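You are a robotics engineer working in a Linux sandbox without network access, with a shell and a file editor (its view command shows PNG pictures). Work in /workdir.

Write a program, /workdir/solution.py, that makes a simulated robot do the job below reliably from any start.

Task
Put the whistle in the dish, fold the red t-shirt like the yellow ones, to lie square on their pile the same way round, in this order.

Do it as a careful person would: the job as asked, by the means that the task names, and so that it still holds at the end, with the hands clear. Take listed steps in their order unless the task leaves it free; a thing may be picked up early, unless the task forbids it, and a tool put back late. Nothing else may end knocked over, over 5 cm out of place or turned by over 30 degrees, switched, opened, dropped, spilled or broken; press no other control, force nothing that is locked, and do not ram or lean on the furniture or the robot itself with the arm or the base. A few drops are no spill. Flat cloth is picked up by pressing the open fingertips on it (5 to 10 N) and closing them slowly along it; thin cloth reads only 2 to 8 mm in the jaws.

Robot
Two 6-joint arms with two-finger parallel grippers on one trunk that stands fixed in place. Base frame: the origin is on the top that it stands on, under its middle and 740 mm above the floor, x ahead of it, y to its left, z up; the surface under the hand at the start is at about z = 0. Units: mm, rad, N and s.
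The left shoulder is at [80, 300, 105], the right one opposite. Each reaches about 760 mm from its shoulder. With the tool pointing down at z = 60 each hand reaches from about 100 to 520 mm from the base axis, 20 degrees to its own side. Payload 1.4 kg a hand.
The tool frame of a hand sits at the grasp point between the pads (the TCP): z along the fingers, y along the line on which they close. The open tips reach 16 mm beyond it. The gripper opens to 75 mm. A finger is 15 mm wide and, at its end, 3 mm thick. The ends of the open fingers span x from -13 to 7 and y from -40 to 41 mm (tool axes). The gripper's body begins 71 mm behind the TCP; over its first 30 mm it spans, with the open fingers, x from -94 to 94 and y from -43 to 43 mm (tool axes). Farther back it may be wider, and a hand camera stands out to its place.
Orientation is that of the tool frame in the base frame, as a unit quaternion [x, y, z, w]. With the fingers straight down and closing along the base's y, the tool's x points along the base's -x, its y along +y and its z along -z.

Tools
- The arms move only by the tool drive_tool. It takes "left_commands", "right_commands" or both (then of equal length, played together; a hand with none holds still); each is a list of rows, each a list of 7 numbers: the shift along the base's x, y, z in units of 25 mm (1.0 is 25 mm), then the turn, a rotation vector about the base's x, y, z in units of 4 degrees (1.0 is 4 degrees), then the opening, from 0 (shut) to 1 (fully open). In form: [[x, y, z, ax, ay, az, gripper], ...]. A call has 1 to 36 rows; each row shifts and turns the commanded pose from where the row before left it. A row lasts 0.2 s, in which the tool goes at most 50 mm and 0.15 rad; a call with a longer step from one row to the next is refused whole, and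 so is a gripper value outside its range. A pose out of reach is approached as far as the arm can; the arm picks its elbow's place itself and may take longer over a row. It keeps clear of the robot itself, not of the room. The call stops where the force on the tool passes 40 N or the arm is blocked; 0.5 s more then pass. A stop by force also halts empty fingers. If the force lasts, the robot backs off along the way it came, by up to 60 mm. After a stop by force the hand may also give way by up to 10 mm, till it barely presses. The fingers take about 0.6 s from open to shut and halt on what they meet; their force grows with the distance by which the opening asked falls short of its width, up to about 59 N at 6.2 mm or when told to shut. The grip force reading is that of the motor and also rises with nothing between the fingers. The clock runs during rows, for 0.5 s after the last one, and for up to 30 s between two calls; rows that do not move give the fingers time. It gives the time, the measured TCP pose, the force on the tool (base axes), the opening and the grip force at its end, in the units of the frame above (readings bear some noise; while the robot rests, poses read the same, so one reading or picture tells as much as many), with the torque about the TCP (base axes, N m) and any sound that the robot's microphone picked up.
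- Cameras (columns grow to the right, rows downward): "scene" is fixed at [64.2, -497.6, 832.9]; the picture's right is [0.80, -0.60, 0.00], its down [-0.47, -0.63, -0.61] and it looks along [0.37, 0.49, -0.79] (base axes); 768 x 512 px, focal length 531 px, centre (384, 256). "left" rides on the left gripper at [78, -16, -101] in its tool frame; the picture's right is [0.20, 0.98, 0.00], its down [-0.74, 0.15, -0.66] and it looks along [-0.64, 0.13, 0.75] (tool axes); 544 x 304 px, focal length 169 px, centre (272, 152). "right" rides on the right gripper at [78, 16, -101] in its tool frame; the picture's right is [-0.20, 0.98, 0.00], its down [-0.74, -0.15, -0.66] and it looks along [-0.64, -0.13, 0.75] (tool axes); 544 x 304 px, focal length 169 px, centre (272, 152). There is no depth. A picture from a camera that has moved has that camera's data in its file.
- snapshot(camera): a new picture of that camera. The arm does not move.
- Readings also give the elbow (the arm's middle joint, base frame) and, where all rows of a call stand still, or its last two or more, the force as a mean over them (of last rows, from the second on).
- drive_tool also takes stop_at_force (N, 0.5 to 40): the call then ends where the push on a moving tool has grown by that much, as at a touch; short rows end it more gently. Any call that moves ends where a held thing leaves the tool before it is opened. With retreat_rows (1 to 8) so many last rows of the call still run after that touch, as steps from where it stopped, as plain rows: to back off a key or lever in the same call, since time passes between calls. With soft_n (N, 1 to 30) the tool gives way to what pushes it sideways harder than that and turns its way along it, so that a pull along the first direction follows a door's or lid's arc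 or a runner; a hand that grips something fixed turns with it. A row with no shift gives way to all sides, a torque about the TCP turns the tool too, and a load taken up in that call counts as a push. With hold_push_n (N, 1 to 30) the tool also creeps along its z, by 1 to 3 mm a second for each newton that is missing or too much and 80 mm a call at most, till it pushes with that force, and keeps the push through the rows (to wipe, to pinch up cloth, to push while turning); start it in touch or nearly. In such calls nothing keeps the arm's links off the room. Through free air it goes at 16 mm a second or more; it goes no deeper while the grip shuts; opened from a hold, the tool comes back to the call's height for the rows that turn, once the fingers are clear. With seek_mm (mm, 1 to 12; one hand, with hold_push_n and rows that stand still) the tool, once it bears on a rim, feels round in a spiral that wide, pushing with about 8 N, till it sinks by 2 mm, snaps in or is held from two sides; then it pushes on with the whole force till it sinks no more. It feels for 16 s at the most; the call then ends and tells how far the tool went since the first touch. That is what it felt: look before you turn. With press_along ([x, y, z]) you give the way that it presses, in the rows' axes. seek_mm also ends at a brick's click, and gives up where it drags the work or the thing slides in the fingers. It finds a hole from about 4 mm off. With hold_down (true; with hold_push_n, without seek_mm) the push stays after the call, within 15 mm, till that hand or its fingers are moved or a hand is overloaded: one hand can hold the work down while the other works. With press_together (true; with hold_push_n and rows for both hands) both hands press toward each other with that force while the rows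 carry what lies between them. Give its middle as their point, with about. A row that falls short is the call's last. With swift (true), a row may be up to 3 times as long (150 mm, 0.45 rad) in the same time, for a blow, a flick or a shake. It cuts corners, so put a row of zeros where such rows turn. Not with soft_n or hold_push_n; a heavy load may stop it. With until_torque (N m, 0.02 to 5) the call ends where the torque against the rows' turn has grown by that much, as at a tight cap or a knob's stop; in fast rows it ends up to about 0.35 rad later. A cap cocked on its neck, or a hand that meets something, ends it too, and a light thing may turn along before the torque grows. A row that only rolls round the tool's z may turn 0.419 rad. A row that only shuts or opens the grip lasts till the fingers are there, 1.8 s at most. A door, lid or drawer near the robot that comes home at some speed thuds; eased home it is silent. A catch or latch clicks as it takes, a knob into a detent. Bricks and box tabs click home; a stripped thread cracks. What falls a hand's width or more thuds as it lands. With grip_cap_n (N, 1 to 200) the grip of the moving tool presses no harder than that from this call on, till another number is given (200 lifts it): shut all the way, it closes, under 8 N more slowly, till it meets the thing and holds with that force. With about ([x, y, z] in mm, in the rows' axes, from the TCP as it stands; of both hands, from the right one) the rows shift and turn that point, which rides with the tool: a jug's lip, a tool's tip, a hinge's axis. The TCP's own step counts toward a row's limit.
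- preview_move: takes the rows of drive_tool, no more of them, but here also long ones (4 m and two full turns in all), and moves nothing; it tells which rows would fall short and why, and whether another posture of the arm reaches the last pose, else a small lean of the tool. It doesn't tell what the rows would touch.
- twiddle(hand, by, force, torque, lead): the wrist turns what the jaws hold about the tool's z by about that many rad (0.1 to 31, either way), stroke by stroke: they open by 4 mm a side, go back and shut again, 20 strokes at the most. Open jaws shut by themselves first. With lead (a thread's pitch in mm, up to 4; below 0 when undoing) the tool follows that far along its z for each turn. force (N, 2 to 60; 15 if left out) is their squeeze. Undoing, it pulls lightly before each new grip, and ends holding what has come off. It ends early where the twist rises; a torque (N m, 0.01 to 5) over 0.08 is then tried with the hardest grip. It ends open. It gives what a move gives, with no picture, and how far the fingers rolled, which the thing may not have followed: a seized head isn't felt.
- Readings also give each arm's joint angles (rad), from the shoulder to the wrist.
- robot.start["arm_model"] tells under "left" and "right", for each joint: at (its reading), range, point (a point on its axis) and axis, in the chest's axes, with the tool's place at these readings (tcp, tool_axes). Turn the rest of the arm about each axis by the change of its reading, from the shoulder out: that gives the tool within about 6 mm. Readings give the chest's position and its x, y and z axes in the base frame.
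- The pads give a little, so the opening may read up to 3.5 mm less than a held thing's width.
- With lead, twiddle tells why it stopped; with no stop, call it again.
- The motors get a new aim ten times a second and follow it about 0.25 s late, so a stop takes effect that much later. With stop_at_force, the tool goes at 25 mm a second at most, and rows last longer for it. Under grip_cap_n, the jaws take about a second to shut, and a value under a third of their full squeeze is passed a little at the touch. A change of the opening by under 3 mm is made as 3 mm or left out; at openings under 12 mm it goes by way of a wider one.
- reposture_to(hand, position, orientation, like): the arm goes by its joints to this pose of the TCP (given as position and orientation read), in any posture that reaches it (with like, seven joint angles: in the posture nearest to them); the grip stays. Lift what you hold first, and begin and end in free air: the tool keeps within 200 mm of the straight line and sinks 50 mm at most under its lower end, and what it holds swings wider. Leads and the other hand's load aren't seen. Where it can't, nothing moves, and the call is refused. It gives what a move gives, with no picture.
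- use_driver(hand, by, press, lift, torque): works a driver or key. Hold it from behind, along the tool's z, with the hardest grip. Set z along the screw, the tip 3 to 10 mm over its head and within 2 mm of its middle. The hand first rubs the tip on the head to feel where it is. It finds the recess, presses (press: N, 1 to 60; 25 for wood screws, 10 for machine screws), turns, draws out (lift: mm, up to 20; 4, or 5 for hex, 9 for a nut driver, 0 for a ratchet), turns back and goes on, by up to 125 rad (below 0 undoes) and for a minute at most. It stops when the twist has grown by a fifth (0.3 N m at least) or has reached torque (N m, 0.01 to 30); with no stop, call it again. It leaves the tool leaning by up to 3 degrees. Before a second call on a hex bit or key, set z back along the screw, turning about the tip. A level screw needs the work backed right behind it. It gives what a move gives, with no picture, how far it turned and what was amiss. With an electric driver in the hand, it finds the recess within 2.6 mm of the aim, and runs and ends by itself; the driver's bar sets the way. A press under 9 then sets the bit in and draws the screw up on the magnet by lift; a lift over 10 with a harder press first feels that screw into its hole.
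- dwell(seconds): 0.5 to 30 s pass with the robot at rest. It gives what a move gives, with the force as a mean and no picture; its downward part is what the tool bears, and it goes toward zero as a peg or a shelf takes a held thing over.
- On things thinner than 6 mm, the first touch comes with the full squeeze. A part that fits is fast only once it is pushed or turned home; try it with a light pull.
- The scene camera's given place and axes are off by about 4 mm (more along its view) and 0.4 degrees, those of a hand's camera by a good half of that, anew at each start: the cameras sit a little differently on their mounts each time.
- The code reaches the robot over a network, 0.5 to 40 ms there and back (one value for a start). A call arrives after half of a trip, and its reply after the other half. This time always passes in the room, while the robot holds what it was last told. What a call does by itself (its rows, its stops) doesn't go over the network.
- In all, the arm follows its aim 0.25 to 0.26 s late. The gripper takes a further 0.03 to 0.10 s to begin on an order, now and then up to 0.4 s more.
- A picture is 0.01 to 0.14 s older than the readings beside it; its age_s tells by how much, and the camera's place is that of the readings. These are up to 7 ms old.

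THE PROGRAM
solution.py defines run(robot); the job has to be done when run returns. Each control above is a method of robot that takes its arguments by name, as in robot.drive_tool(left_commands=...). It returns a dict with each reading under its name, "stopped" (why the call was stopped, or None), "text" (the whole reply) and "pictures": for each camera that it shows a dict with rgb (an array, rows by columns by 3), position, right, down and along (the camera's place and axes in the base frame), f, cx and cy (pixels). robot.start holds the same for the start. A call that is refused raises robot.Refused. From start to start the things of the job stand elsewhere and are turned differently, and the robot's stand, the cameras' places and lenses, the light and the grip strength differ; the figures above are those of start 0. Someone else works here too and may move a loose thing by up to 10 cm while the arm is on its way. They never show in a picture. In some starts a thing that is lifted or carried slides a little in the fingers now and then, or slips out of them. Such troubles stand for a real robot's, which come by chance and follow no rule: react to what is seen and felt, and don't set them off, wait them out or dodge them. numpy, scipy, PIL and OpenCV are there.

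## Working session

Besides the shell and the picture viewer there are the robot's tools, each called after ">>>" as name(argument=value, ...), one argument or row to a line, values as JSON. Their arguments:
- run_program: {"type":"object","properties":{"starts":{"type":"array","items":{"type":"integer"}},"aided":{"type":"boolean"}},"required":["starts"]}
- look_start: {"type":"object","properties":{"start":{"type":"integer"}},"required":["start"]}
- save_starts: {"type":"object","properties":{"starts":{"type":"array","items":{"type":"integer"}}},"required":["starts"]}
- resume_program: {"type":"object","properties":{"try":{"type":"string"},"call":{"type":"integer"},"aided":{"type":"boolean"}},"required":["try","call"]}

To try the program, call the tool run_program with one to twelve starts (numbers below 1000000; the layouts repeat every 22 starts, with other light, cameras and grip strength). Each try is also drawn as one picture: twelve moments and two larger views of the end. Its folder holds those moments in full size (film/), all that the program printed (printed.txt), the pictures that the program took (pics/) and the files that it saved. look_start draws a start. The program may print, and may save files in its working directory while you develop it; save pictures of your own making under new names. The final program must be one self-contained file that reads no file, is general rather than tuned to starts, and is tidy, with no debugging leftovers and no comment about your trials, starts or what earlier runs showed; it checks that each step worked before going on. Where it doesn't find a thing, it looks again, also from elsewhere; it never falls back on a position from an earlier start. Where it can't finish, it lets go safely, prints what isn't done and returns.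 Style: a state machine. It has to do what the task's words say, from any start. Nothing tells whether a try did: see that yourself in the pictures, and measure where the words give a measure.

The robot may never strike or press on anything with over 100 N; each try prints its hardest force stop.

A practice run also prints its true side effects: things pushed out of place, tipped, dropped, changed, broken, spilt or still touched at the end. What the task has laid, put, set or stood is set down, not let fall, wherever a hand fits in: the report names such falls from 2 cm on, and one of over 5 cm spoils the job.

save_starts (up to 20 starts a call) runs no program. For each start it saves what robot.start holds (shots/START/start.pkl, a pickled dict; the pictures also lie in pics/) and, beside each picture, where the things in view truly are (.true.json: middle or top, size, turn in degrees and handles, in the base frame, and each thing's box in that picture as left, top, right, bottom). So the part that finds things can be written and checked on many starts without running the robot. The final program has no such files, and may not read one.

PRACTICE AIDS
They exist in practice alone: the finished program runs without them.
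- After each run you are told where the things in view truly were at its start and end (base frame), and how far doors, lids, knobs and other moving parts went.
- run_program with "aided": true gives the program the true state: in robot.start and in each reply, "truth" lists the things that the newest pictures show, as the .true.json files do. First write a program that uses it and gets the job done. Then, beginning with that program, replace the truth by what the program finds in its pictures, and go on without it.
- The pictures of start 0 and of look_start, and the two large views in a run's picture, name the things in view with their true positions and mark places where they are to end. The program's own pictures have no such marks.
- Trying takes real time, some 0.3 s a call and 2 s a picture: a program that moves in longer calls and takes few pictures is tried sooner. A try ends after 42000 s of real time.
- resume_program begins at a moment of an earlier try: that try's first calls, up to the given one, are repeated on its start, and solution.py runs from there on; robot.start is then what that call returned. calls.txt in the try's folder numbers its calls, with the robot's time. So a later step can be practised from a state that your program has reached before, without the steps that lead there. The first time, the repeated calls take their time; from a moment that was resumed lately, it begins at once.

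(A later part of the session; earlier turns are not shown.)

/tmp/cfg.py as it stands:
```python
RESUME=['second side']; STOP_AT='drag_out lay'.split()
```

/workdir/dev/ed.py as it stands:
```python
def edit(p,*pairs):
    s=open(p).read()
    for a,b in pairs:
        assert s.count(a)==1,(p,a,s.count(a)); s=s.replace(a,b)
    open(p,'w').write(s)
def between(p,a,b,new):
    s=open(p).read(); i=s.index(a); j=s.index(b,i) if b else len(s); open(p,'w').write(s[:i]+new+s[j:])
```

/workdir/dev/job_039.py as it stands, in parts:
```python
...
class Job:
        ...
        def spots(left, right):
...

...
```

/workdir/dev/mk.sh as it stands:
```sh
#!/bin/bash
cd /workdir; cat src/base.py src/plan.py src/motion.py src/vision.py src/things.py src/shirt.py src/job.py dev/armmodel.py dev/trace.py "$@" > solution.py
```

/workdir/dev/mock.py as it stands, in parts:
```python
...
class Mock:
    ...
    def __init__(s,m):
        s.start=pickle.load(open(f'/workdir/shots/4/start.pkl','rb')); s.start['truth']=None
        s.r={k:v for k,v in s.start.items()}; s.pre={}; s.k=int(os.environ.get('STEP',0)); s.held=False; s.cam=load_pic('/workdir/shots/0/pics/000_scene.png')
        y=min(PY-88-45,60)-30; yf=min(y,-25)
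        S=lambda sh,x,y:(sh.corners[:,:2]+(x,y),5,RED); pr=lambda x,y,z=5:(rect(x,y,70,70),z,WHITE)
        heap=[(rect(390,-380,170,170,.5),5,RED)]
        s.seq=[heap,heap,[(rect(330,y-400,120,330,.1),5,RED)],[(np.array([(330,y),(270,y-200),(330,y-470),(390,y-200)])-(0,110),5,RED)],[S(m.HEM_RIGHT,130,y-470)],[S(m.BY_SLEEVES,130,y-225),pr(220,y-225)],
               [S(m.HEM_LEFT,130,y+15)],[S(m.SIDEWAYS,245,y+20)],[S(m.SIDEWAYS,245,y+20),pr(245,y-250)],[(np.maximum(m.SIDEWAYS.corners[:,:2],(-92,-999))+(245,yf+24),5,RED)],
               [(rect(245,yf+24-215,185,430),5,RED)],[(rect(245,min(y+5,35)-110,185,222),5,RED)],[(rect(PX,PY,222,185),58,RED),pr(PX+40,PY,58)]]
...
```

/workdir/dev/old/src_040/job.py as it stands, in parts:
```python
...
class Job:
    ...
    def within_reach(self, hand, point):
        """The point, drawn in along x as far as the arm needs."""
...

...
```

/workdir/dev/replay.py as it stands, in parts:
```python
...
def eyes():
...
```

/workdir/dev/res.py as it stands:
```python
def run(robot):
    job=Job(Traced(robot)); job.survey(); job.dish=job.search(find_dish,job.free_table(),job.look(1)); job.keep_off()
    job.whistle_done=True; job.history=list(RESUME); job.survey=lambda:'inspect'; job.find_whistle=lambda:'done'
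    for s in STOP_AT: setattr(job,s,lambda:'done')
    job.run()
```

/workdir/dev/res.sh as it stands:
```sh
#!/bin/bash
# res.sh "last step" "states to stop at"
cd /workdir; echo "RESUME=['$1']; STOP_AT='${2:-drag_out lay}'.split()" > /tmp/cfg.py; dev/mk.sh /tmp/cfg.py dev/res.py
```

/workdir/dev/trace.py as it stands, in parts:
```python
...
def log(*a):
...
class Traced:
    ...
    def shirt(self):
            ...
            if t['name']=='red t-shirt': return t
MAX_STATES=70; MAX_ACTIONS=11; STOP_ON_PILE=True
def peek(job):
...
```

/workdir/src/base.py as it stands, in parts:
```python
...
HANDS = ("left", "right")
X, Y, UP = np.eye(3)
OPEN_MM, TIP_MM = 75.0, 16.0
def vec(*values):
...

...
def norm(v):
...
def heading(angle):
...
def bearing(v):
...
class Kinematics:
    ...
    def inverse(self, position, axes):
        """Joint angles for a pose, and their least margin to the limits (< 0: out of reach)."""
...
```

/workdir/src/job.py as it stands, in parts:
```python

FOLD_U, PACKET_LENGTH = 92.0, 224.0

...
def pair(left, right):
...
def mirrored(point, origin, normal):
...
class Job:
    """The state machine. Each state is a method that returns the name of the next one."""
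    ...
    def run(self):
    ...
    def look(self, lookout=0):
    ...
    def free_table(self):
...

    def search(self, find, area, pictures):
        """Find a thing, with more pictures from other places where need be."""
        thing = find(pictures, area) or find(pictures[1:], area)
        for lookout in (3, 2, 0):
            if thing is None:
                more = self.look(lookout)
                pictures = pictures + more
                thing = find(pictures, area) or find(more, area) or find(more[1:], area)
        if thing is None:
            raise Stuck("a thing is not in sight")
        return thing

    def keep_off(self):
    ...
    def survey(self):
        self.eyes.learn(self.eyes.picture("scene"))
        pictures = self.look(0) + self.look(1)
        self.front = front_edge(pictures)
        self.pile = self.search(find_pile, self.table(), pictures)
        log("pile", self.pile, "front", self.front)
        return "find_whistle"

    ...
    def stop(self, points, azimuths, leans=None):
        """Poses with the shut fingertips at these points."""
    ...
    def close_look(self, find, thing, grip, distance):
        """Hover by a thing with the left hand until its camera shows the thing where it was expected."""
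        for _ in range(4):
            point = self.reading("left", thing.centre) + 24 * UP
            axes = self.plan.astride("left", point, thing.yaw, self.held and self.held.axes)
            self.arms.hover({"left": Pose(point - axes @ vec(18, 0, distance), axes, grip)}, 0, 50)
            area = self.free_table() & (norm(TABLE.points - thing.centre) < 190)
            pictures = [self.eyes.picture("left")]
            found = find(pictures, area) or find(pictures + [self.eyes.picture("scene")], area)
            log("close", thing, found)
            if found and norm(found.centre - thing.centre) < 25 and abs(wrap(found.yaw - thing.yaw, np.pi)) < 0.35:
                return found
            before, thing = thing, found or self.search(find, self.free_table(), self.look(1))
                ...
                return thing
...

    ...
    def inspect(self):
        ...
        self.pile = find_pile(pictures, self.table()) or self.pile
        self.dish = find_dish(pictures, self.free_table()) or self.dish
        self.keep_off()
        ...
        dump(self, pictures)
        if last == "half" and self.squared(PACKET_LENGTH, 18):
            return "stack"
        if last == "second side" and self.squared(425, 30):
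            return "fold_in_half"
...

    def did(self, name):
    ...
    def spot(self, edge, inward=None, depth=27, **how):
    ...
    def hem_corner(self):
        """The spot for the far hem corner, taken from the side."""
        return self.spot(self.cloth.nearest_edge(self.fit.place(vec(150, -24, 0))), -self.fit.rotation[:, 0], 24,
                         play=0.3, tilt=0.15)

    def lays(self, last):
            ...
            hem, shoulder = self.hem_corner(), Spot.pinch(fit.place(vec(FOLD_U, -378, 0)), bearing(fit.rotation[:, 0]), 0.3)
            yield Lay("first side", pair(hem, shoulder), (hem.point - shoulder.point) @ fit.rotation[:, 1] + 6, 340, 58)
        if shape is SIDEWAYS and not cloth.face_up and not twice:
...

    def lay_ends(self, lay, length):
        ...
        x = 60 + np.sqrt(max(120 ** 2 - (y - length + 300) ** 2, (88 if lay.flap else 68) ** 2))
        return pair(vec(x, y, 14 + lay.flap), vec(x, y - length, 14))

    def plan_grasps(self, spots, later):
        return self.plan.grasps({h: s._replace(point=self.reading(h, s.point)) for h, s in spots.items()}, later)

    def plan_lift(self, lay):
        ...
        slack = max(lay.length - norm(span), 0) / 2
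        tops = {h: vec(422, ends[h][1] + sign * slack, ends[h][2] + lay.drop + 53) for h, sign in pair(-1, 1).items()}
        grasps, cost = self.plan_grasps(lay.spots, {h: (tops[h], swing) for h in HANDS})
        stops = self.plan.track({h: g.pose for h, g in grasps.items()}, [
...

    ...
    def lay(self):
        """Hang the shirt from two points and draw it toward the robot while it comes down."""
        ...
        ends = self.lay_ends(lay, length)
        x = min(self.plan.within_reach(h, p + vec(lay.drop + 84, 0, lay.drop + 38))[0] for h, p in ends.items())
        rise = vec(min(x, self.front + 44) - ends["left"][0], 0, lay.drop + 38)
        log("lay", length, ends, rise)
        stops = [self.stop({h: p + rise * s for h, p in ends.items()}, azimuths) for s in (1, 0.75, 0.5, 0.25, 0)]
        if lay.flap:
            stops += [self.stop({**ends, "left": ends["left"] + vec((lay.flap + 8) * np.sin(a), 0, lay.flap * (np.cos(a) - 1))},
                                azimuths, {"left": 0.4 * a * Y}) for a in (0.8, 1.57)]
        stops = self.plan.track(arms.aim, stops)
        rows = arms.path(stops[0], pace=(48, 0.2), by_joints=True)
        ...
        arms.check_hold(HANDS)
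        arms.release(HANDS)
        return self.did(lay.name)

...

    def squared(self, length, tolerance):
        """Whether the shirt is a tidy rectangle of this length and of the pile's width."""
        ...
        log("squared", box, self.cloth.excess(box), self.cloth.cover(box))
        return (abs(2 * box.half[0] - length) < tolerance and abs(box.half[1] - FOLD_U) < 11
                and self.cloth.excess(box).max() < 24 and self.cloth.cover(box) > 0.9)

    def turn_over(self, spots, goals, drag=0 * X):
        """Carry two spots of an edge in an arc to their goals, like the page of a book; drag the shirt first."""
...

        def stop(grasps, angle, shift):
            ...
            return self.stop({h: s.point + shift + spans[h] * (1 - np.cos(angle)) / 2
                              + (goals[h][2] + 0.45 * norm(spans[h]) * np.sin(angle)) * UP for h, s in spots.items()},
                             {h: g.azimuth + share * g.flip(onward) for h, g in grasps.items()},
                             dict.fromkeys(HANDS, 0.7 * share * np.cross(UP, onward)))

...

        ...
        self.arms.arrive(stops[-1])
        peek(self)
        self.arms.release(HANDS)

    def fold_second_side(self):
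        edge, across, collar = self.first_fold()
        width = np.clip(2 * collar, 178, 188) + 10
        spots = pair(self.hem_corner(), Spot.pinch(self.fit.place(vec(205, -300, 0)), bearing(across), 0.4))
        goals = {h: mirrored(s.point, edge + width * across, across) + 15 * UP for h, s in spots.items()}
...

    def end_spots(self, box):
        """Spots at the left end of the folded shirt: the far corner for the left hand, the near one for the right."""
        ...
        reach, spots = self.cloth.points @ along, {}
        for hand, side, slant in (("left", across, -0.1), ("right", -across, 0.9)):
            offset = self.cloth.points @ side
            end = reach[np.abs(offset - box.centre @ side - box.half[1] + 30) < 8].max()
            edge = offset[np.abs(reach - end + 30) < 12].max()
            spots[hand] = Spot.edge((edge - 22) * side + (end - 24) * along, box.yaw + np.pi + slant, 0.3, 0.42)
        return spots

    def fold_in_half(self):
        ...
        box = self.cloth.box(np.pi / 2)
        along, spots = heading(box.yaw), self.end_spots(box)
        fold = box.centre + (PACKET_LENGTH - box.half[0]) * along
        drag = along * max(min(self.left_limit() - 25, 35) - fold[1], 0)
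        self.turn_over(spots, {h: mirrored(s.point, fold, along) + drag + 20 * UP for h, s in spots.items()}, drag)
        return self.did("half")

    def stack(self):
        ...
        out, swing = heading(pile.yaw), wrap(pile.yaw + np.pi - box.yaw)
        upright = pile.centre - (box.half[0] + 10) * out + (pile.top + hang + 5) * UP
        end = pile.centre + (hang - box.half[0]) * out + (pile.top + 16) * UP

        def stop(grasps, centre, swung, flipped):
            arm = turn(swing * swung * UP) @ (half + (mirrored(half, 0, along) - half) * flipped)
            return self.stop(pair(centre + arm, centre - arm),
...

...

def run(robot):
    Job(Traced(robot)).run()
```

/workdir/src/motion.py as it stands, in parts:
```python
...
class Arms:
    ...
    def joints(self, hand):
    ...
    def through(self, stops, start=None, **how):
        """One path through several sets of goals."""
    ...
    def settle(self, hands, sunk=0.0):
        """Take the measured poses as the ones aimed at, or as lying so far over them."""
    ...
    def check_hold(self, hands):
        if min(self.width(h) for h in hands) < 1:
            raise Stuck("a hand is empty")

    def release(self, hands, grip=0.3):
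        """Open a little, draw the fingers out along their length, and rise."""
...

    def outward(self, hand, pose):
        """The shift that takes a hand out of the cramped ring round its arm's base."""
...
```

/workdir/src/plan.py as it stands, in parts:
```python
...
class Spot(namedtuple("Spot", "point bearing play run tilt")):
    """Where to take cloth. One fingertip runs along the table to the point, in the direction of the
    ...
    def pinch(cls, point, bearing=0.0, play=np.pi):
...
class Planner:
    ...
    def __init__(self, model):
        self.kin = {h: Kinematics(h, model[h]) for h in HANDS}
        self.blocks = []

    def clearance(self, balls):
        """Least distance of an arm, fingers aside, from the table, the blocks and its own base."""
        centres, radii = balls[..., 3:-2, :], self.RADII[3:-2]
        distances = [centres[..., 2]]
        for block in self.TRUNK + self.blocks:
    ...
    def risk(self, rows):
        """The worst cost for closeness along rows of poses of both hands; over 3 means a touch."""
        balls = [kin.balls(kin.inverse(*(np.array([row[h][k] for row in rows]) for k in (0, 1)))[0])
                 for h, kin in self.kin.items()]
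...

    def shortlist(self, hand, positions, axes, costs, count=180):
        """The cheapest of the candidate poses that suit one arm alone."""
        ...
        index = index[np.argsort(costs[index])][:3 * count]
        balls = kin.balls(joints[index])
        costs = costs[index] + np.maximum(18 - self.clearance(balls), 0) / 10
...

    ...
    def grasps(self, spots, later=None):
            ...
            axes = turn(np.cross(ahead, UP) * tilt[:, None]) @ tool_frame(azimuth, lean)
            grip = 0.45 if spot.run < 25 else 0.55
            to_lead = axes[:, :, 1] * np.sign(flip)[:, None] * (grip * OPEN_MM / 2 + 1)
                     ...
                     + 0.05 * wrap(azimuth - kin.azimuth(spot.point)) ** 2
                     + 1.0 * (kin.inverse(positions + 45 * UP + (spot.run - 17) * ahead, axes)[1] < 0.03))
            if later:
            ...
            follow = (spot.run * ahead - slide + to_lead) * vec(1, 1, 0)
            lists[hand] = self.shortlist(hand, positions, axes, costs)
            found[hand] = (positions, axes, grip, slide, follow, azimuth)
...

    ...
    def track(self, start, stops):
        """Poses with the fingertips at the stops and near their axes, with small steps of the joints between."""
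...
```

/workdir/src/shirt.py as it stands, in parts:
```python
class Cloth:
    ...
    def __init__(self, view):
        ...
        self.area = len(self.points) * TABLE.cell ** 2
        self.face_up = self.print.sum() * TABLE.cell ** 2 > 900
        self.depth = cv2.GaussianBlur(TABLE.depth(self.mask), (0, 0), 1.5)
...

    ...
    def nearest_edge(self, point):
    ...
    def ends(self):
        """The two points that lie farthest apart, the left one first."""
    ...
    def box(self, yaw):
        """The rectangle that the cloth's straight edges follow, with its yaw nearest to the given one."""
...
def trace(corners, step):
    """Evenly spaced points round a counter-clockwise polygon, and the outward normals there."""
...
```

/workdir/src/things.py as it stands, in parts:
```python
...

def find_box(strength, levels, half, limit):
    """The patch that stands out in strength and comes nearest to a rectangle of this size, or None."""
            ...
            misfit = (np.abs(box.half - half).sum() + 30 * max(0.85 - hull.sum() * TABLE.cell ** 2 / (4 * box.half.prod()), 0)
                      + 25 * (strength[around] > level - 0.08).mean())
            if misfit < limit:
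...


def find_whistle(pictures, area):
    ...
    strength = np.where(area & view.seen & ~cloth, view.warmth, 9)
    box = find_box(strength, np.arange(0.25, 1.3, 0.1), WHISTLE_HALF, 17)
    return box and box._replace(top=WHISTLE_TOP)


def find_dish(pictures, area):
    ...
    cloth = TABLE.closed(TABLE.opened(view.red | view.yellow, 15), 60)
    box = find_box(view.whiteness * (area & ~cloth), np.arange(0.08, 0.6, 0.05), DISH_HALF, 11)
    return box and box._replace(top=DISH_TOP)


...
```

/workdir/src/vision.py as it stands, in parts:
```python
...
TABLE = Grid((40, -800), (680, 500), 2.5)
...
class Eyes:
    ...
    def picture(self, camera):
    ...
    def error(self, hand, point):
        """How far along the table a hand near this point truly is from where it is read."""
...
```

```bash
cd /workdir && export PYTHONDONTWRITEBYTECODE=1 && cat > /tmp/e.py <<'E'
from ed import *
edit('src/shirt.py',('TABLE.cell ** 2 > 900','TABLE.cell ** 2 > 250'))
edit('src/things.py',
('def find_box(strength, levels, half, limit):','def find_box(strength, seen, levels, half, limit):'),
('+ 25 * (strength[around] > level - 0.08).mean())','+ 25 * (strength[around] > level - 0.08).mean() + 25 * max(0.8 - seen[around].mean(), 0))'),
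('find_box(strength, np.arange','find_box(strength, view.seen, np.arange'),
('(area & ~cloth), np.arange','(area & ~cloth), view.seen, np.arange'))
edit('src/motion.py',('for h in hands) < 1:','for h in hands) < 0.75:'))
between('src/motion.py','    def release(','    def outward','''    def release(self, hands, grip=0.3, brush=None):
        """Open a little, draw the fingers out along their length or brush the cloth's edge flat with them, and rise."""
        start = {h: self.aim[h]._replace(grip=grip) for h in hands}
        rows = [{h: p._replace(position=p.position - 0.6 * k * p.axes[:, 2]) for h, p in start.items()} for k in (1, 2, 3, 4)]
        away = {h: -30 * p.axes[:, 2] if brush is None else 38 * brush + 9 * UP for h, p in start.items()}
        stops = self.plan.track(start, [{h: p._replace(position=p.position + away[h] + up * UP + self.outward(h, p) * share)
                                         for h, p in start.items()} for up, share in ((0, 0.4), (55, 1))])
        self.play(rows + self.through(stops, rows[-1], pace=(30, 0.2), by_joints=True), slack=80)
        self.settle(hands)

''')
edit('src/job.py',
('FOLD_U, PACKET_LENGTH = 92.0, 224.0','FOLD_U, PACKET_LENGTH = 89.0, 222.0'),
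('self.dish = find_dish(pictures, self.free_table()) or self.dish','self.dish = find_dish(pictures, self.around(self.dish)) or self.dish'),
('            area = self.free_table() & (norm(TABLE.points - thing.centre) < 190)\n            pictures = [self.eyes.picture("left")]','            area, pictures = self.around(thing), [self.eyes.picture("left")]'),
('    def search(self','''    def around(self, thing):
        return self.free_table() & (norm(TABLE.points - thing.centre) < 190)

    def search(self'''),
('+ 6, 340, 58)','+ 6, 340, 112)'),
('return pair(vec(x, y, 14 + lay.flap), vec(x, y - length, 14))','return pair(vec(x - 0.25 * lay.flap, y, 14 + 0.3 * lay.flap), vec(x, y - length, 14))'),
('''        x = min(self.plan.within_reach(h, p + vec(lay.drop + 84, 0, lay.drop + 38))[0] for h, p in ends.items())
        rise = vec(min(x, self.front + 44) - ends["left"][0], 0, lay.drop + 38)
        log("lay", length, ends, rise)
        stops = [self.stop({h: p + rise * s for h, p in ends.items()}, azimuths) for s in (1, 0.75, 0.5, 0.25, 0)]
        if lay.flap:
            stops += [self.stop({**ends, "left": ends["left"] + vec((lay.flap + 8) * np.sin(a), 0, lay.flap * (np.cos(a) - 1))},
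                                azimuths, {"left": 0.4 * a * Y}) for a in (0.8, 1.57)]
''','''        tops = self.lay_tops(lay, ends, ends["right"][0] + lay.drop + 84)
        x = min(self.front + 44, *(self.plan.within_reach(h, p)[0] for h, p in tops.items()))
        tops = self.lay_tops(lay, ends, x)
        log("lay", length, ends, tops)
        stops = [self.stop({h: p + (tops[h] - p) * s for h, p in ends.items()}, azimuths) for s in (1, 0.75, 0.5, 0.25, 0)]
        if lay.flap:
            stops += [self.stop({**ends, "left": ends["left"] + lay.flap * vec(ahead, 0, up)}, azimuths, {"left": 0.8 * ahead * Y})
                      for ahead, up in ((0.4, 0.12), (0.8, -0.05), (1, -0.3))]
'''),
('''        arms.release(HANDS)
        return self.did(lay.name)''','''        arms.release(HANDS, brushes={"left": X} if lay.flap else {})
        return self.did(lay.name)'''),
('    def plan_grasps(self','''    def lay_tops(self, lay, ends, x):
        """Where the hands hold the shirt so that it hangs free and straight."""
        return {h: vec(x, p[1], lay.drop + 52 + 0.54 * lay.flap * (h == "left")) for h, p in ends.items()}

    def plan_grasps(self'''),
('''        tops = {h: vec(422, ends[h][1] + sign * slack, ends[h][2] + lay.drop + 53) for h, sign in pair(-1, 1).items()}
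''','''        tops = {h: self.lay_tops(lay, ends, 422)[h] + vec(0, sign * slack, 15) for h, sign in pair(-1, 1).items()}
'''),
('''-self.fit.rotation[:, 0], 24,
                         play=0.3, tilt=0.15)''','''-self.fit.rotation[:, 0], 22,
                         play=0.3, tilt=0.15)'''),
('0.45 * norm(spans[h]) * np.sin(angle)','min(0.45 * norm(spans[h]), ARC) * np.sin(angle)'),
('0.7 * share * np.cross','0.85 * share * np.cross'),
('''        peek(self)
        self.arms.release(HANDS)
''','''        peek(self)
        self.arms.release(HANDS, brushes=dict.fromkeys(HANDS, onward))
'''),
('np.clip(2 * collar, 178, 188) + 10','np.clip(2 * collar, 172, 182) + 10'),
('Spot.pinch(self.fit.place(vec(205, -300, 0)), bearing(across), 0.4))','''self.spot(self.cloth.nearest_edge(self.fit.place(vec(236, -291, 0))),
                                                  self.fit.rotation @ heading(np.pi + 0.3), 23, play=0.3, tilt=0.3))'''),
('''        for hand, side, slant in (("left", across, -0.1), ("right", -across, 0.9)):
            offset = self.cloth.points @ side
            end = reach[np.abs(offset - box.centre @ side - box.half[1] + 30) < 8].max()
            edge = offset[np.abs(reach - end + 30) < 12].max()
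            spots[hand] = Spot.edge((edge - 22) * side + (end - 24) * along, box.yaw + np.pi + slant, 0.3, 0.42)
''','''        for hand, side, slant in (("left", across, -0.1), ("right", -across, 0.3)):
            offset = self.cloth.points @ side
            place = offset[np.abs(reach - box.centre @ along - box.half[0] + 35) < 12].max() - inboard
            end = reach[np.abs(offset - place) < 8].max()
            spots[hand] = Spot.edge(place * side + (end - depth) * along, box.yaw + np.pi + slant, 0.45, 0.42)
'''),
('def end_spots(self, box):','def end_spots(self, box, inboard, depth):'),
('''self.end_spots(box)
        fold =''','''self.end_spots(box, INBOARD, 21)
        fold ='''),
('''        self.turn_over(spots, {h: mirrored(s.point, fold, along) + drag + 20 * UP for h, s in spots.items()}, drag)
''','''        self.turn_over(spots, {h: mirrored(spots[h].point, fold, along) + drag + 20 * UP + spread * np.cross(along, UP)
                               for h, spread in pair(4, -4).items()}, drag)
'''),
('''self.end_spots(box)
        start,''','''self.end_spots(box, INBOARD, 26)
        start,'''),
('(box.half[0] + 10) * out','(box.half[0] + 4) * out'),
('@ (half + (mirrored(half, 0, along) - half) * flipped)','@ (half + (mirrored(half, 0, along) - half) * flipped) * (1 + 4 / norm(half))'),
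('''        peek(self)
        arms.release(HANDS)
''','''        peek(self)
        arms.release(HANDS, brushes=dict.fromkeys(HANDS, out))
'''),
('''        if last == "half" and self.squared(PACKET_LENGTH, 18):''','''        if last == "half" and self.squared(PACKET_LENGTH, 20, 218):'''),
('self.squared(425, 30)','self.squared(425, 30, 200)'),
('def squared(self, length, tolerance):','def squared(self, length, tolerance, widest):'),
('abs(box.half[1] - FOLD_U) < 11','160 < 2 * box.half[1] < widest'),
)
edit('src/motion.py',('brush=None','brushes=()'),('-30 * p.axes[:, 2] if brush is None else 38 * brush + 9 * UP','38 * brushes[h] + 9 * UP if h in brushes else -30 * p.axes[:, 2]'))
edit('src/job.py',('''        log("pile", self.pile, "front", self.front)
''','''        log("pile", self.pile, "front", self.front, variant(self))
'''))
edit('dev/trace.py',('MAX_STATES=70; MAX_ACTIONS=11; STOP_ON_PILE=True','''MAX_STATES=70; MAX_ACTIONS=11; STOP_ON_PILE=True; ARC=120; INBOARD=42
def variant(job):
    global ARC,INBOARD
    k=int(job.pile.centre[1]*7); INBOARD=(38,47)[k%2]; ARC=(100,150)[k//2%2]
    return f'INBOARD {INBOARD} ARC {ARC}\''''))
E
PYTHONPATH=dev python3 /tmp/e.py && dev/mk.sh && (PILE=282,194 python3 dev/mock.py; sed -n '/LOOK 8/,$p;2p' /tmp/mock/log.txt | grep -v '^\[' | cut -c1-200; grep INBOARD /tmp/mock/log.txt)
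```

```text
MOCK step 5 call 98: arms 324 (row 11/12) pile 62 self 4
MOCK step 5 call 99: arms 324 (row 0/2) pile 67 self 4
MOCK step 10 call 175: arms 14 (row 12/17) pile 54 self 121
MOCK step 10 call 176: arms 11 (row 1/4) pile 68 self 102
MOCK step 11 call 199: arms 10 (row 12/17) pile 30 self 134
MOCK step 11 call 200: arms 8 (row 3/7) pile 43 self 138
LOOK 8 call 136 [side] sideways 0.97 area 119456 print 5275 hidden 0.00 trust [1,1,1]
option first side [[373,28],[334,-328]] 0.18
STATE lay
  aim left [-0,0,0] wrong 0 3948
  aim right [0,-0,-0] wrong 0 3845
lay 362 {left:[120,-25,48] right:[148,-387,14]} {left:[572,-25,452] right:[572,-387,392]}
STATE inspect
LOOK 9 call 149 [first side] sideways 0.93 area 110112 print 0 hidden 0.00 trust [1,1,1]
first fold: collar 92 hem 242 110112
STATE fold_second_side
  rehearse left 1 [0.07,-0.43,0]
  rehearse right 1 [0.06,0.44,-0]
  aim left [-0,-0,0] wrong 0 3888
  aim right [0,-0,-0] wrong 0 3583
turn [[373,-25,0],[461,-299,0]] {left:[309,-25,15] right:[231,-299,15]} [0,0,0] 0.34 0
      l [390,-25,4] z[0,-0,-1] y[1,0,0] r [478,-294,7] z[-0.20,-0,-1] y[0.90,0.30,-0.20]
      l [367,-25,31] z[0.10,0.10,-1] y[1,-0,0.10] r [441,-299,71] z[0,-0,-1] y[1,0.30,0]
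      l [358,-25,40] z[0.20,-0,-1] y[1,-0,0.20] r [406,-299,100] z[0.20,-0,-1] y[1,0.20,0.20]
      l [345,-25,44] z[0.40,-0,-0.90] y[0.90,-0,0.40] r [360,-299,114] z[0.30,0.10,-1] y[1,0,0.30]
      l [331,-25,43] z[0.50,-0,-0.90] y[0.90,-0,0.50] r [312,-299,111] z[0.30,0.10,-1] y[0.90,-0.10,0.30]
      l [319,-25,37] z[0.60,0,-0.80] y[0.80,-0,0.60] r [270,-300,90] z[0.30,0,-0.90] y[0.90,-0.20,0.30]
      l [311,-25,27] z[0.70,0,-0.70] y[0.70,-0,0.70] r [241,-300,56] z[0.40,0,-0.90] y[0.90,-0.30,0.30]
      l [309,-25,15] z[0.70,0,-0.70] y[0.70,-0,0.70] r [231,-300,15] z[0.40,0,-0.90] y[0.90,-0.30,0.30]
PEEK 61
STATE inspect
LOOK 10 call 167 [second side] sideways 0.19 area 80725 print 0 hidden 0.00 trust [1,1,1]
squared <245,-216 90d 428x186> [2,-0.50] 1.00
STATE fold_in_half
  rehearse left 1 [-0.23,0.13,0]
  rehearse right 1 [-0.13,-0.01,-0]
  aim left [-0,-0,0] wrong 0 3645
  aim right [0,0,-0] wrong 0 4494
turn [[290,-23,0],[200,-21,0]] {left:[294,-159,20] right:[196,-161,20]} [0.00,235,0] 1.27 0.18
      l [301,-7,13] z[-0.20,-0.30,-0.90] y[0.50,0.80,-0.40] r [188,-8,7] z[0.50,0.30,-0.80] y[-0.70,0.70,-0.10]
      l [291,-56,76] z[-0.10,-0.30,-0.90] y[0.50,0.80,-0.30] r [199,-54,76] z[0.50,0.50,-0.70] y[-0.40,0.90,0.30]
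      l [291,-9,76] z[-0.10,-0.20,-1] y[0.50,0.80,-0.20] r [199,-7,76] z[0.40,0.70,-0.70] y[-0.50,0.70,0.50]
      l [291,38,76] z[-0.10,-0.10,-1] y[0.50,0.80,-0.10] r [199,40,76] z[0.40,0.80,-0.50] y[-0.80,0.60,0.30]
      l [291,85,76] z[-0.10,-0.10,-1] y[0.50,0.80,-0.10] r [199,87,76] z[0.40,0.80,-0.50] y[-0.80,0.60,0.30]
      l [291,132,76] z[-0.10,0.10,-1] y[0.50,0.90,-0] r [199,134,76] z[0.50,0.80,-0.30] y[-0.80,0.60,0.30]
      l [291,179,76] z[-0.10,0.20,-1] y[0.50,0.80,0.10] r [199,181,76] z[0.50,0.80,-0.30] y[-0.80,0.60,0.30]
      l [291,179,76] z[-0.10,0.20,-1] y[0.50,0.80,0.10] r [199,181,76] z[0.50,0.80,-0.30] y[-0.80,0.60,0.30]
      l [291,179,76] z[-0.10,0.20,-1] y[0.50,0.80,0.10] r [199,181,76] z[0.50,0.80,-0.30] y[-0.80,0.60,0.30]
      l [292,122,105] z[-0.10,-0,-1] y[0.30,0.90,-0.10] r [199,124,105] z[0.20,0.90,-0.40] y[-0.50,0.40,0.70]
      l [292,49,119] z[-0.10,-0.10,-1] y[0.10,1,-0.10] r [198,50,119] z[0.10,0.90,-0.50] y[-0.20,0.50,0.80]
      l [293,-28,116] z[0,-0.10,-1] y[-0.10,1,-0.10] r [197,-29,116] z[0,0.90,-0.50] y[0.20,0.50,0.80]
      l [294,-96,95] z[0,-0.10,-1] y[-0.40,0.90,-0.10] r [196,-98,95] z[0,0.80,-0.60] y[0.50,0.50,0.70]
      l [295,-143,61] z[0,-0.10,-1] y[-0.50,0.80,-0.10] r [196,-145,61] z[0.10,0.80,-0.60] y[0.50,0.40,0.70]
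      l [295,-159,20] z[-0.30,-0.30,-0.90] y[-0.70,0.70,0] r [196,-161,20] z[0.20,0.70,-0.70] y[0.50,0.50,0.70]
PEEK 71
STATE inspect
LOOK 11 call 185 [half] hem right 0.12 area 42012 print 0 hidden 0.00 trust [1,1,1]
squared <245,-75 90d 221x186> [2,-0.50] 1.00
STATE stack
  rehearse left 1 [-0.29,-0.14,-0]
  rehearse right 1 [0.04,0.22,-0]
  aim left [-0,-0,0] wrong 0 2702
  aim right [-0,0,0] wrong 0 4042
stack [[290,9,0],[200,12,0]] 196 <280,189 0d 227x195> [365,189,66] 2.71 0.25
      l [300,25,13] z[-0.30,-0.30,-0.90] y[0.50,0.80,-0.40] r [188,25,7] z[0.40,0.20,-0.90] y[-0.70,0.70,-0.10]
      l [294,5,56] z[-0.20,-0.30,-0.90] y[0.40,0.90,-0.30] r [196,7,56] z[0.20,0.50,-0.80] y[-0.20,0.80,0.50]
      l [294,-14,126] z[-0.10,-0.30,-0.90] y[0.30,0.90,-0.40] r [196,-13,126] z[0.30,0.50,-0.80] y[-0.10,0.90,0.50]
      l [295,-48,197] z[0.10,-0.40,-0.90] y[0.20,0.90,-0.40] r [196,-47,197] z[0.30,0.50,-0.80] y[0.10,0.80,0.60]
      l [295,-107,281] z[0.30,-0.60,-0.70] y[0.10,0.80,-0.60] r [196,-107,281] z[0.50,0.60,-0.60] y[-0.20,0.80,0.60]
      l [289,-29,280] z[0.30,-0.50,-0.80] y[-0.30,0.70,-0.60] r [197,-67,280] z[0.40,0.60,-0.70] y[-0.50,0.80,0.40]
      l [272,46,279] z[0.20,-0.50,-0.80] y[-0.30,0.80,-0.60] r [201,-24,279] z[0.20,0.60,-0.70] y[-0.70,0.60,0.30]
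      l [245,116,278] z[0.30,-0.50,-0.80] y[-0.60,0.60,-0.60] r [207,25,278] z[0.20,0.70,-0.70] y[-0.90,0.40,0.10]
      l [211,179,277] z[0.50,-0.40,-0.70] y[-0.50,0.60,-0.70] r [210,80,277] z[0.20,0.70,-0.70] y[-1,0.10,-0.20]
      l [191,238,276] z[0.70,-0.20,-0.70] y[-0.30,0.80,-0.60] r [191,139,276] z[0,0.70,-0.70] y[-1,0.10,0]
      l [177,238,251] z[0.70,-0.20,-0.70] y[-0.20,0.90,-0.40] r [166,139,251] z[-0,0.70,-0.70] y[-1,0,0.10]
      l [212,238,220] z[0.50,-0.10,-0.90] y[-0.80,0.40,-0.50] r [212,139,220] z[-0.20,0.70,-0.70] y[-1,0.10,0.30]
      l [256,238,187] z[0.20,-0.10,-1] y[-1,-0,-0.20] r [256,139,187] z[-0.20,0.70,-0.70] y[-0.70,0.40,0.60]
      l [295,238,150] z[0.10,-0.10,-1] y[-1,-0.10,-0.10] r [297,139,150] z[-0.20,0.70,-0.60] y[-0.60,0.40,0.70]
      l [331,238,109] z[-0.10,-0.10,-1] y[-1,-0.10,0.10] r [333,139,109] z[-0.40,0.80,-0.50] y[-0.50,0.30,0.80]
      l [364,238,66] z[-0.20,-0.10,-1] y[-1,-0.10,0.20] r [367,139,66] z[-0.30,0.80,-0.50] y[-0.50,0.40,0.80]
PEEK 84
PEEK 87
STATE check_pile
ON PILE <282,194 0d 221x184> <280,189 0d 227x195> [[-1.00,2.75],[-6.00,2.75],[-6.00,-7.25],[-1.00,-7.25]] [2,2] 1.00 True
LOOK 12 call 217 [stack] hem right 0.12 area 41369 print 5181 hidden 0.00 trust [1,1,1,1,1,1]
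STATE find_whistle
whistle <506,265 0d 55x22> dish <506,265 0d 100x72>
pile <280,189 0d 228x195> front 580 INBOARD 47 ARC 100
```

```bash
cd /workdir && export PYTHONDONTWRITEBYTECODE=1 && cat > /tmp/e.py <<'E'
from ed import *
edit('src/plan.py',
('''        self.blocks = []
''','''        self.blocks = []
        self.errors = dict.fromkeys(HANDS, 0)

    def balls(self, hand, joints):
        return self.kin[hand].balls(joints) + self.errors[hand]
'''),
('balls = [kin.balls(kin.inverse(','balls = [self.balls(h, kin.inverse('),
('balls = kin.balls(joints[index])','balls = self.balls(hand, joints[index])'),
('grip = 0.45 if spot.run < 25 else 0.55','grip = max(0.45, (spot.run + 2) / OPEN_MM)'))
edit('src/job.py',
('(("left", across, -0.1), ("right", -across, 0.3))','(("left", across, -0.35), ("right", -across, 0.45))'),
('Spot.edge(place * side + (end - depth) * along, box.yaw + np.pi + slant, 0.45, 0.42)','Spot(place * side + (end - depth) * along, box.yaw + np.pi + slant, 0.35, depth + 22, 0.42)'),
('''    def plan_grasps(self, spots, later):
''','''    def plan_grasps(self, spots, later):
        self.plan.errors.update({h: self.eyes.error(h, s.point) for h, s in spots.items()})
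'''))
edit('dev/trace.py',('(38,47)','(37,45)'))
open('dev/res.py','w').write('''def run(robot):
    job=Job(Traced(robot))
    if job.robot.start['time']>5:
        job.survey(); job.dish=job.search(find_dish,job.free_table(),job.look(1)); job.keep_off()
        job.whistle_done=True; job.history=list(RESUME); job.survey=lambda:'inspect'; job.find_whistle=lambda:'done'
        for s in STOP_AT: setattr(job,s,lambda:'done')
        globals().update(SET)
    job.run()
''')
open('dev/res.sh','w').write('''#!/bin/bash
# res.sh "last step" "states to stop at" "NAME=value,..."
cd /workdir; echo "RESUME=['$1']; STOP_AT='${2:-drag_out lay}'.split(); SET=dict($3)" > /tmp/cfg.py; dev/mk.sh /tmp/cfg.py dev/res.py $4
''')
E
PYTHONPATH=dev python3 /tmp/e.py && dev/res.sh "second side" "" "INBOARD=45,ARC=120" && for p in 255,109 309,268; do (STEP=10 PILE=$p python3 dev/mock.py; grep -A1 '^turn\|^stack\|TROUB' /tmp/mock/log.txt | cut -c1-200); done
```

```text
Not done: the red t-shirt does not lie neatly folded on the pile.
TROUBLE the shirt has moved @grasp
STATE inspect
--
TROUBLE the shirt has moved @grasp
STATE inspect
Not done: the red t-shirt does not lie neatly folded on the pile.
```

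```bash
cd /workdir && export PYTHONDONTWRITEBYTECODE=1 && sed -i "s/s.start\['truth'\]=None/s.start['truth']=None; s.start['time']=10.*int(os.environ.get('STEP',0))/" dev/mock.py && for p in 255,109 309,268; do (STEP=10 PILE=$p python3 dev/mock.py; grep -A1 '^turn\|^stack\|TROUB' /tmp/mock/log.txt | cut -c1-200); done
```

```text
MOCK step 10 call 26: arms 21 (row 16/17) pile 23 self 87
MOCK step 10 call 27: arms 19 (row 1/3) pile 34 self 40
MOCK step 11 call 50: arms 17 (row 16/17) pile 37 self 73
MOCK step 11 call 51: arms 17 (row 0/6) pile 43 self 74
turn [[292,-51,0],[198,-51,0]] {left:[296,-251,20] right:[193,-251,20]} [0.00,175,0] 2.19 0.25
      l [305,-36,10] z[-0.20,-0.20,-1] y[0.60,0.70,-0.30] r [184,-37,7] z[0.50,0.30,-0.80] y[-0.70,0.70,-0.10]
--
stack [[292,-73,0],[198,-73,0]] 197 <256,100 0d 220x198> [342,100,66] 1.14 0.01
      l [307,-56,11] z[-0.20,-0.20,-1] y[0.60,0.70,-0.30] r [180,-56,15] z[0.60,0.10,-0.80] y[-0.70,0.60,-0.40]
MOCK step 10 call 25: arms 13 (row 13/17) pile 83 self 131
MOCK step 10 call 26: arms 14 (row 1/4) pile 84 self 69
MOCK step 11 call 48: arms 13 (row 16/17) pile 80 self 125
MOCK step 11 call 49: arms 7 (row 4/7) pile 84 self 132
turn [[292,-23,0],[198,-21,0]] {left:[296,-150,20] right:[194,-152,20]} [0.00,244,0] 0.93 0.09
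      l [306,-7,14] z[-0.40,-0.20,-0.90] y[0.60,0.70,-0.40] r [183,-7,7] z[0.30,0.10,-1] y[-0.70,0.70,-0.10]
--
stack [[292,9,0],[198,12,0]] 196 <306,264 0d 225x190> [392,264,66] 1.30 0.73
      l [303,30,15] z[-0.40,-0.20,-0.90] y[0.40,0.80,-0.40] r [182,27,8] z[0.30,0.10,-1] y[-0.70,0.70,-0.10]
```

```bash
cd /workdir && export PYTHONDONTWRITEBYTECODE=1 && cat > /tmp/e.py <<'E'
from ed import *
edit('src/plan.py',
('''                     + 1.0 * (kin.inverse(positions + 45 * UP + (spot.run - 17) * ahead, axes)[1] < 0.03))''',
'''                     + 9.0 * (kin.inverse(positions, axes)[1] < 0.05) + (kin.inverse(positions + 45 * UP, axes)[1] < 0.03))'''),
('lists[hand] = self.shortlist(hand, positions, axes, costs)','lists[hand] = self.shortlist(hand, positions + slide + follow, axes, costs)'))
E
PYTHONPATH=dev python3 /tmp/e.py && dev/res.sh "second side" "" "INBOARD=45,ARC=120" && for p in 255,109 309,268; do (STEP=10 PILE=$p python3 dev/mock.py; grep -A1 '^turn\|^stack\|TROUB' /tmp/mock/log.txt | cut -c1-200); done;  python3 dev/mock.py; grep 'option\|TROUB' /tmp/mock/log.txt; grep 'LOOK 1[12]' runs/042_start128/log.txt
```

```text
MOCK step 10 call 27: arms 21 (row 2/3) pile 34 self 51
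MOCK step 10 call 28: arms -1 (row 27/29) pile 42 self 33
MOCK step 10 call 32: arms 33 (row 7/9) pile 59 self 11
MOCK step 11 call 33: arms 38 (row 0/8) pile 69 self 11
MOCK step 11 call 51: arms 13 (row 4/7) pile 42 self 114
turn [[292,-51,0],[198,-51,0]] {left:[296,-251,20] right:[193,-251,20]} [0.00,175,0] 1.87 1.02
      l [304,-34,10] z[-0.30,-0.20,-1] y[0.50,0.80,-0.30] r [182,-36,14] z[0.70,0.20,-0.70] y[-0.70,0.60,-0.40]
--
stack [[292,-73,0],[198,-73,0]] 197 <256,100 0d 220x198> [342,100,66] 1.20 0.30
      l [308,-55,15] z[-0.30,-0.30,-0.90] y[0.60,0.70,-0.40] r [187,-52,15] z[0.70,-0,-0.70] y[-0.40,0.80,-0.40]
turn [[292,-23,0],[198,-21,0]] {left:[296,-150,20] right:[194,-152,20]} [0.00,244,0] 1.05 0.36
      l [300,-3,14] z[-0.40,-0.30,-0.90] y[0.30,0.90,-0.40] r [182,-6,14] z[0.60,0.10,-0.80] y[-0.70,0.60,-0.40]
--
stack [[292,9,0],[198,12,0]] 196 <306,264 0d 225x190> [392,264,66] 1.22 0
      l [308,27,15] z[-0.40,-0.20,-0.90] y[0.60,0.70,-0.40] r [181,28,11] z[0.50,0.20,-0.80] y[-0.70,0.70,-0.30]
MOCK step 11 call 201: arms 20 (row 4/6) pile 59 self 130
option ends [[330,-114],[330,-519]] 0.23
option sleeves [[148,26],[392,-291]] 0.37
option diagonal [[444,-66],[142,-407]] 0.60
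option side [[144,17],[374,-242]] 0.29
option side [[374,29],[318,-337]] 0.01
option first side [[373,28],[334,-328]] 0.18
LOOK 11 call 186 [second side] hem left 0.04 area 73694 print 0 hidden 0.00 trust [1,1,1]
LOOK 12 call 206 [half] hem left -0.09 area 43438 print 0 hidden 0.00 trust [1,1,1]
```

```bash
cd /workdir && ls && wc -l src/*.py dev/*.py && cat dev/mk.sh dev/res.sh
```

```text
dev
pics
runs
shots
solution.py
src
start0
   140 src/base.py
   572 src/job.py
   164 src/motion.py
   191 src/plan.py
   161 src/shirt.py
    60 src/things.py
   220 src/vision.py
     2 dev/armmodel.py
    53 dev/ba.py
    44 dev/ba2.py
    31 dev/ba3.py
    10 dev/chain.py
    20 dev/cover.py
    10 dev/draw.py
     7 dev/ed.py
    38 dev/exp2.py
    76 dev/exp3.py
    43 dev/exp4.py
     4 dev/exp5.py
   277 dev/exp5lib.py
    31 dev/exp6.py
     4 dev/exp7.py
    36 dev/exp7lib.py
    38 dev/exp8.py
   136 dev/explib.py
    24 dev/fit2.py
    43 dev/fit3.py
    34 dev/fitcaps.py
   428 dev/job_038.py
   480 dev/job_039.py
    21 dev/late.py
     7 dev/lib.py
     7 dev/lk.py
    24 dev/looks.py
    81 dev/mock.py
    15 dev/montage.py
    25 dev/off.py
    12 dev/overlay.py
     4 dev/picno.py
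     7 dev/piles.py
    13 dev/replay.py
     8 dev/res.py
    12 dev/show.py
    12 dev/snaps.py
    17 dev/stackpics.py
    25 dev/t_fit.py
    11 dev/t_reg.py
    13 dev/tops.py
    62 dev/trace.py
    10 dev/tsize.py
    27 dev/util.py
    25 dev/views.py
    37 dev/views2.py
    39 dev/views3.py
     9 dev/views4.py
  3900 total
#!/bin/bash
cd /workdir; cat src/base.py src/plan.py src/motion.py src/vision.py src/things.py src/shirt.py src/job.py dev/armmodel.py dev/trace.py "$@" > solution.py
#!/bin/bash
# res.sh "last step" "states to stop at" "NAME=value,..."
cd /workdir; echo "RESUME=['$1']; STOP_AT='${2:-drag_out lay}'.split(); SET=dict($3)" > /tmp/cfg.py; dev/mk.sh /tmp/cfg.py dev/res.py $4
```

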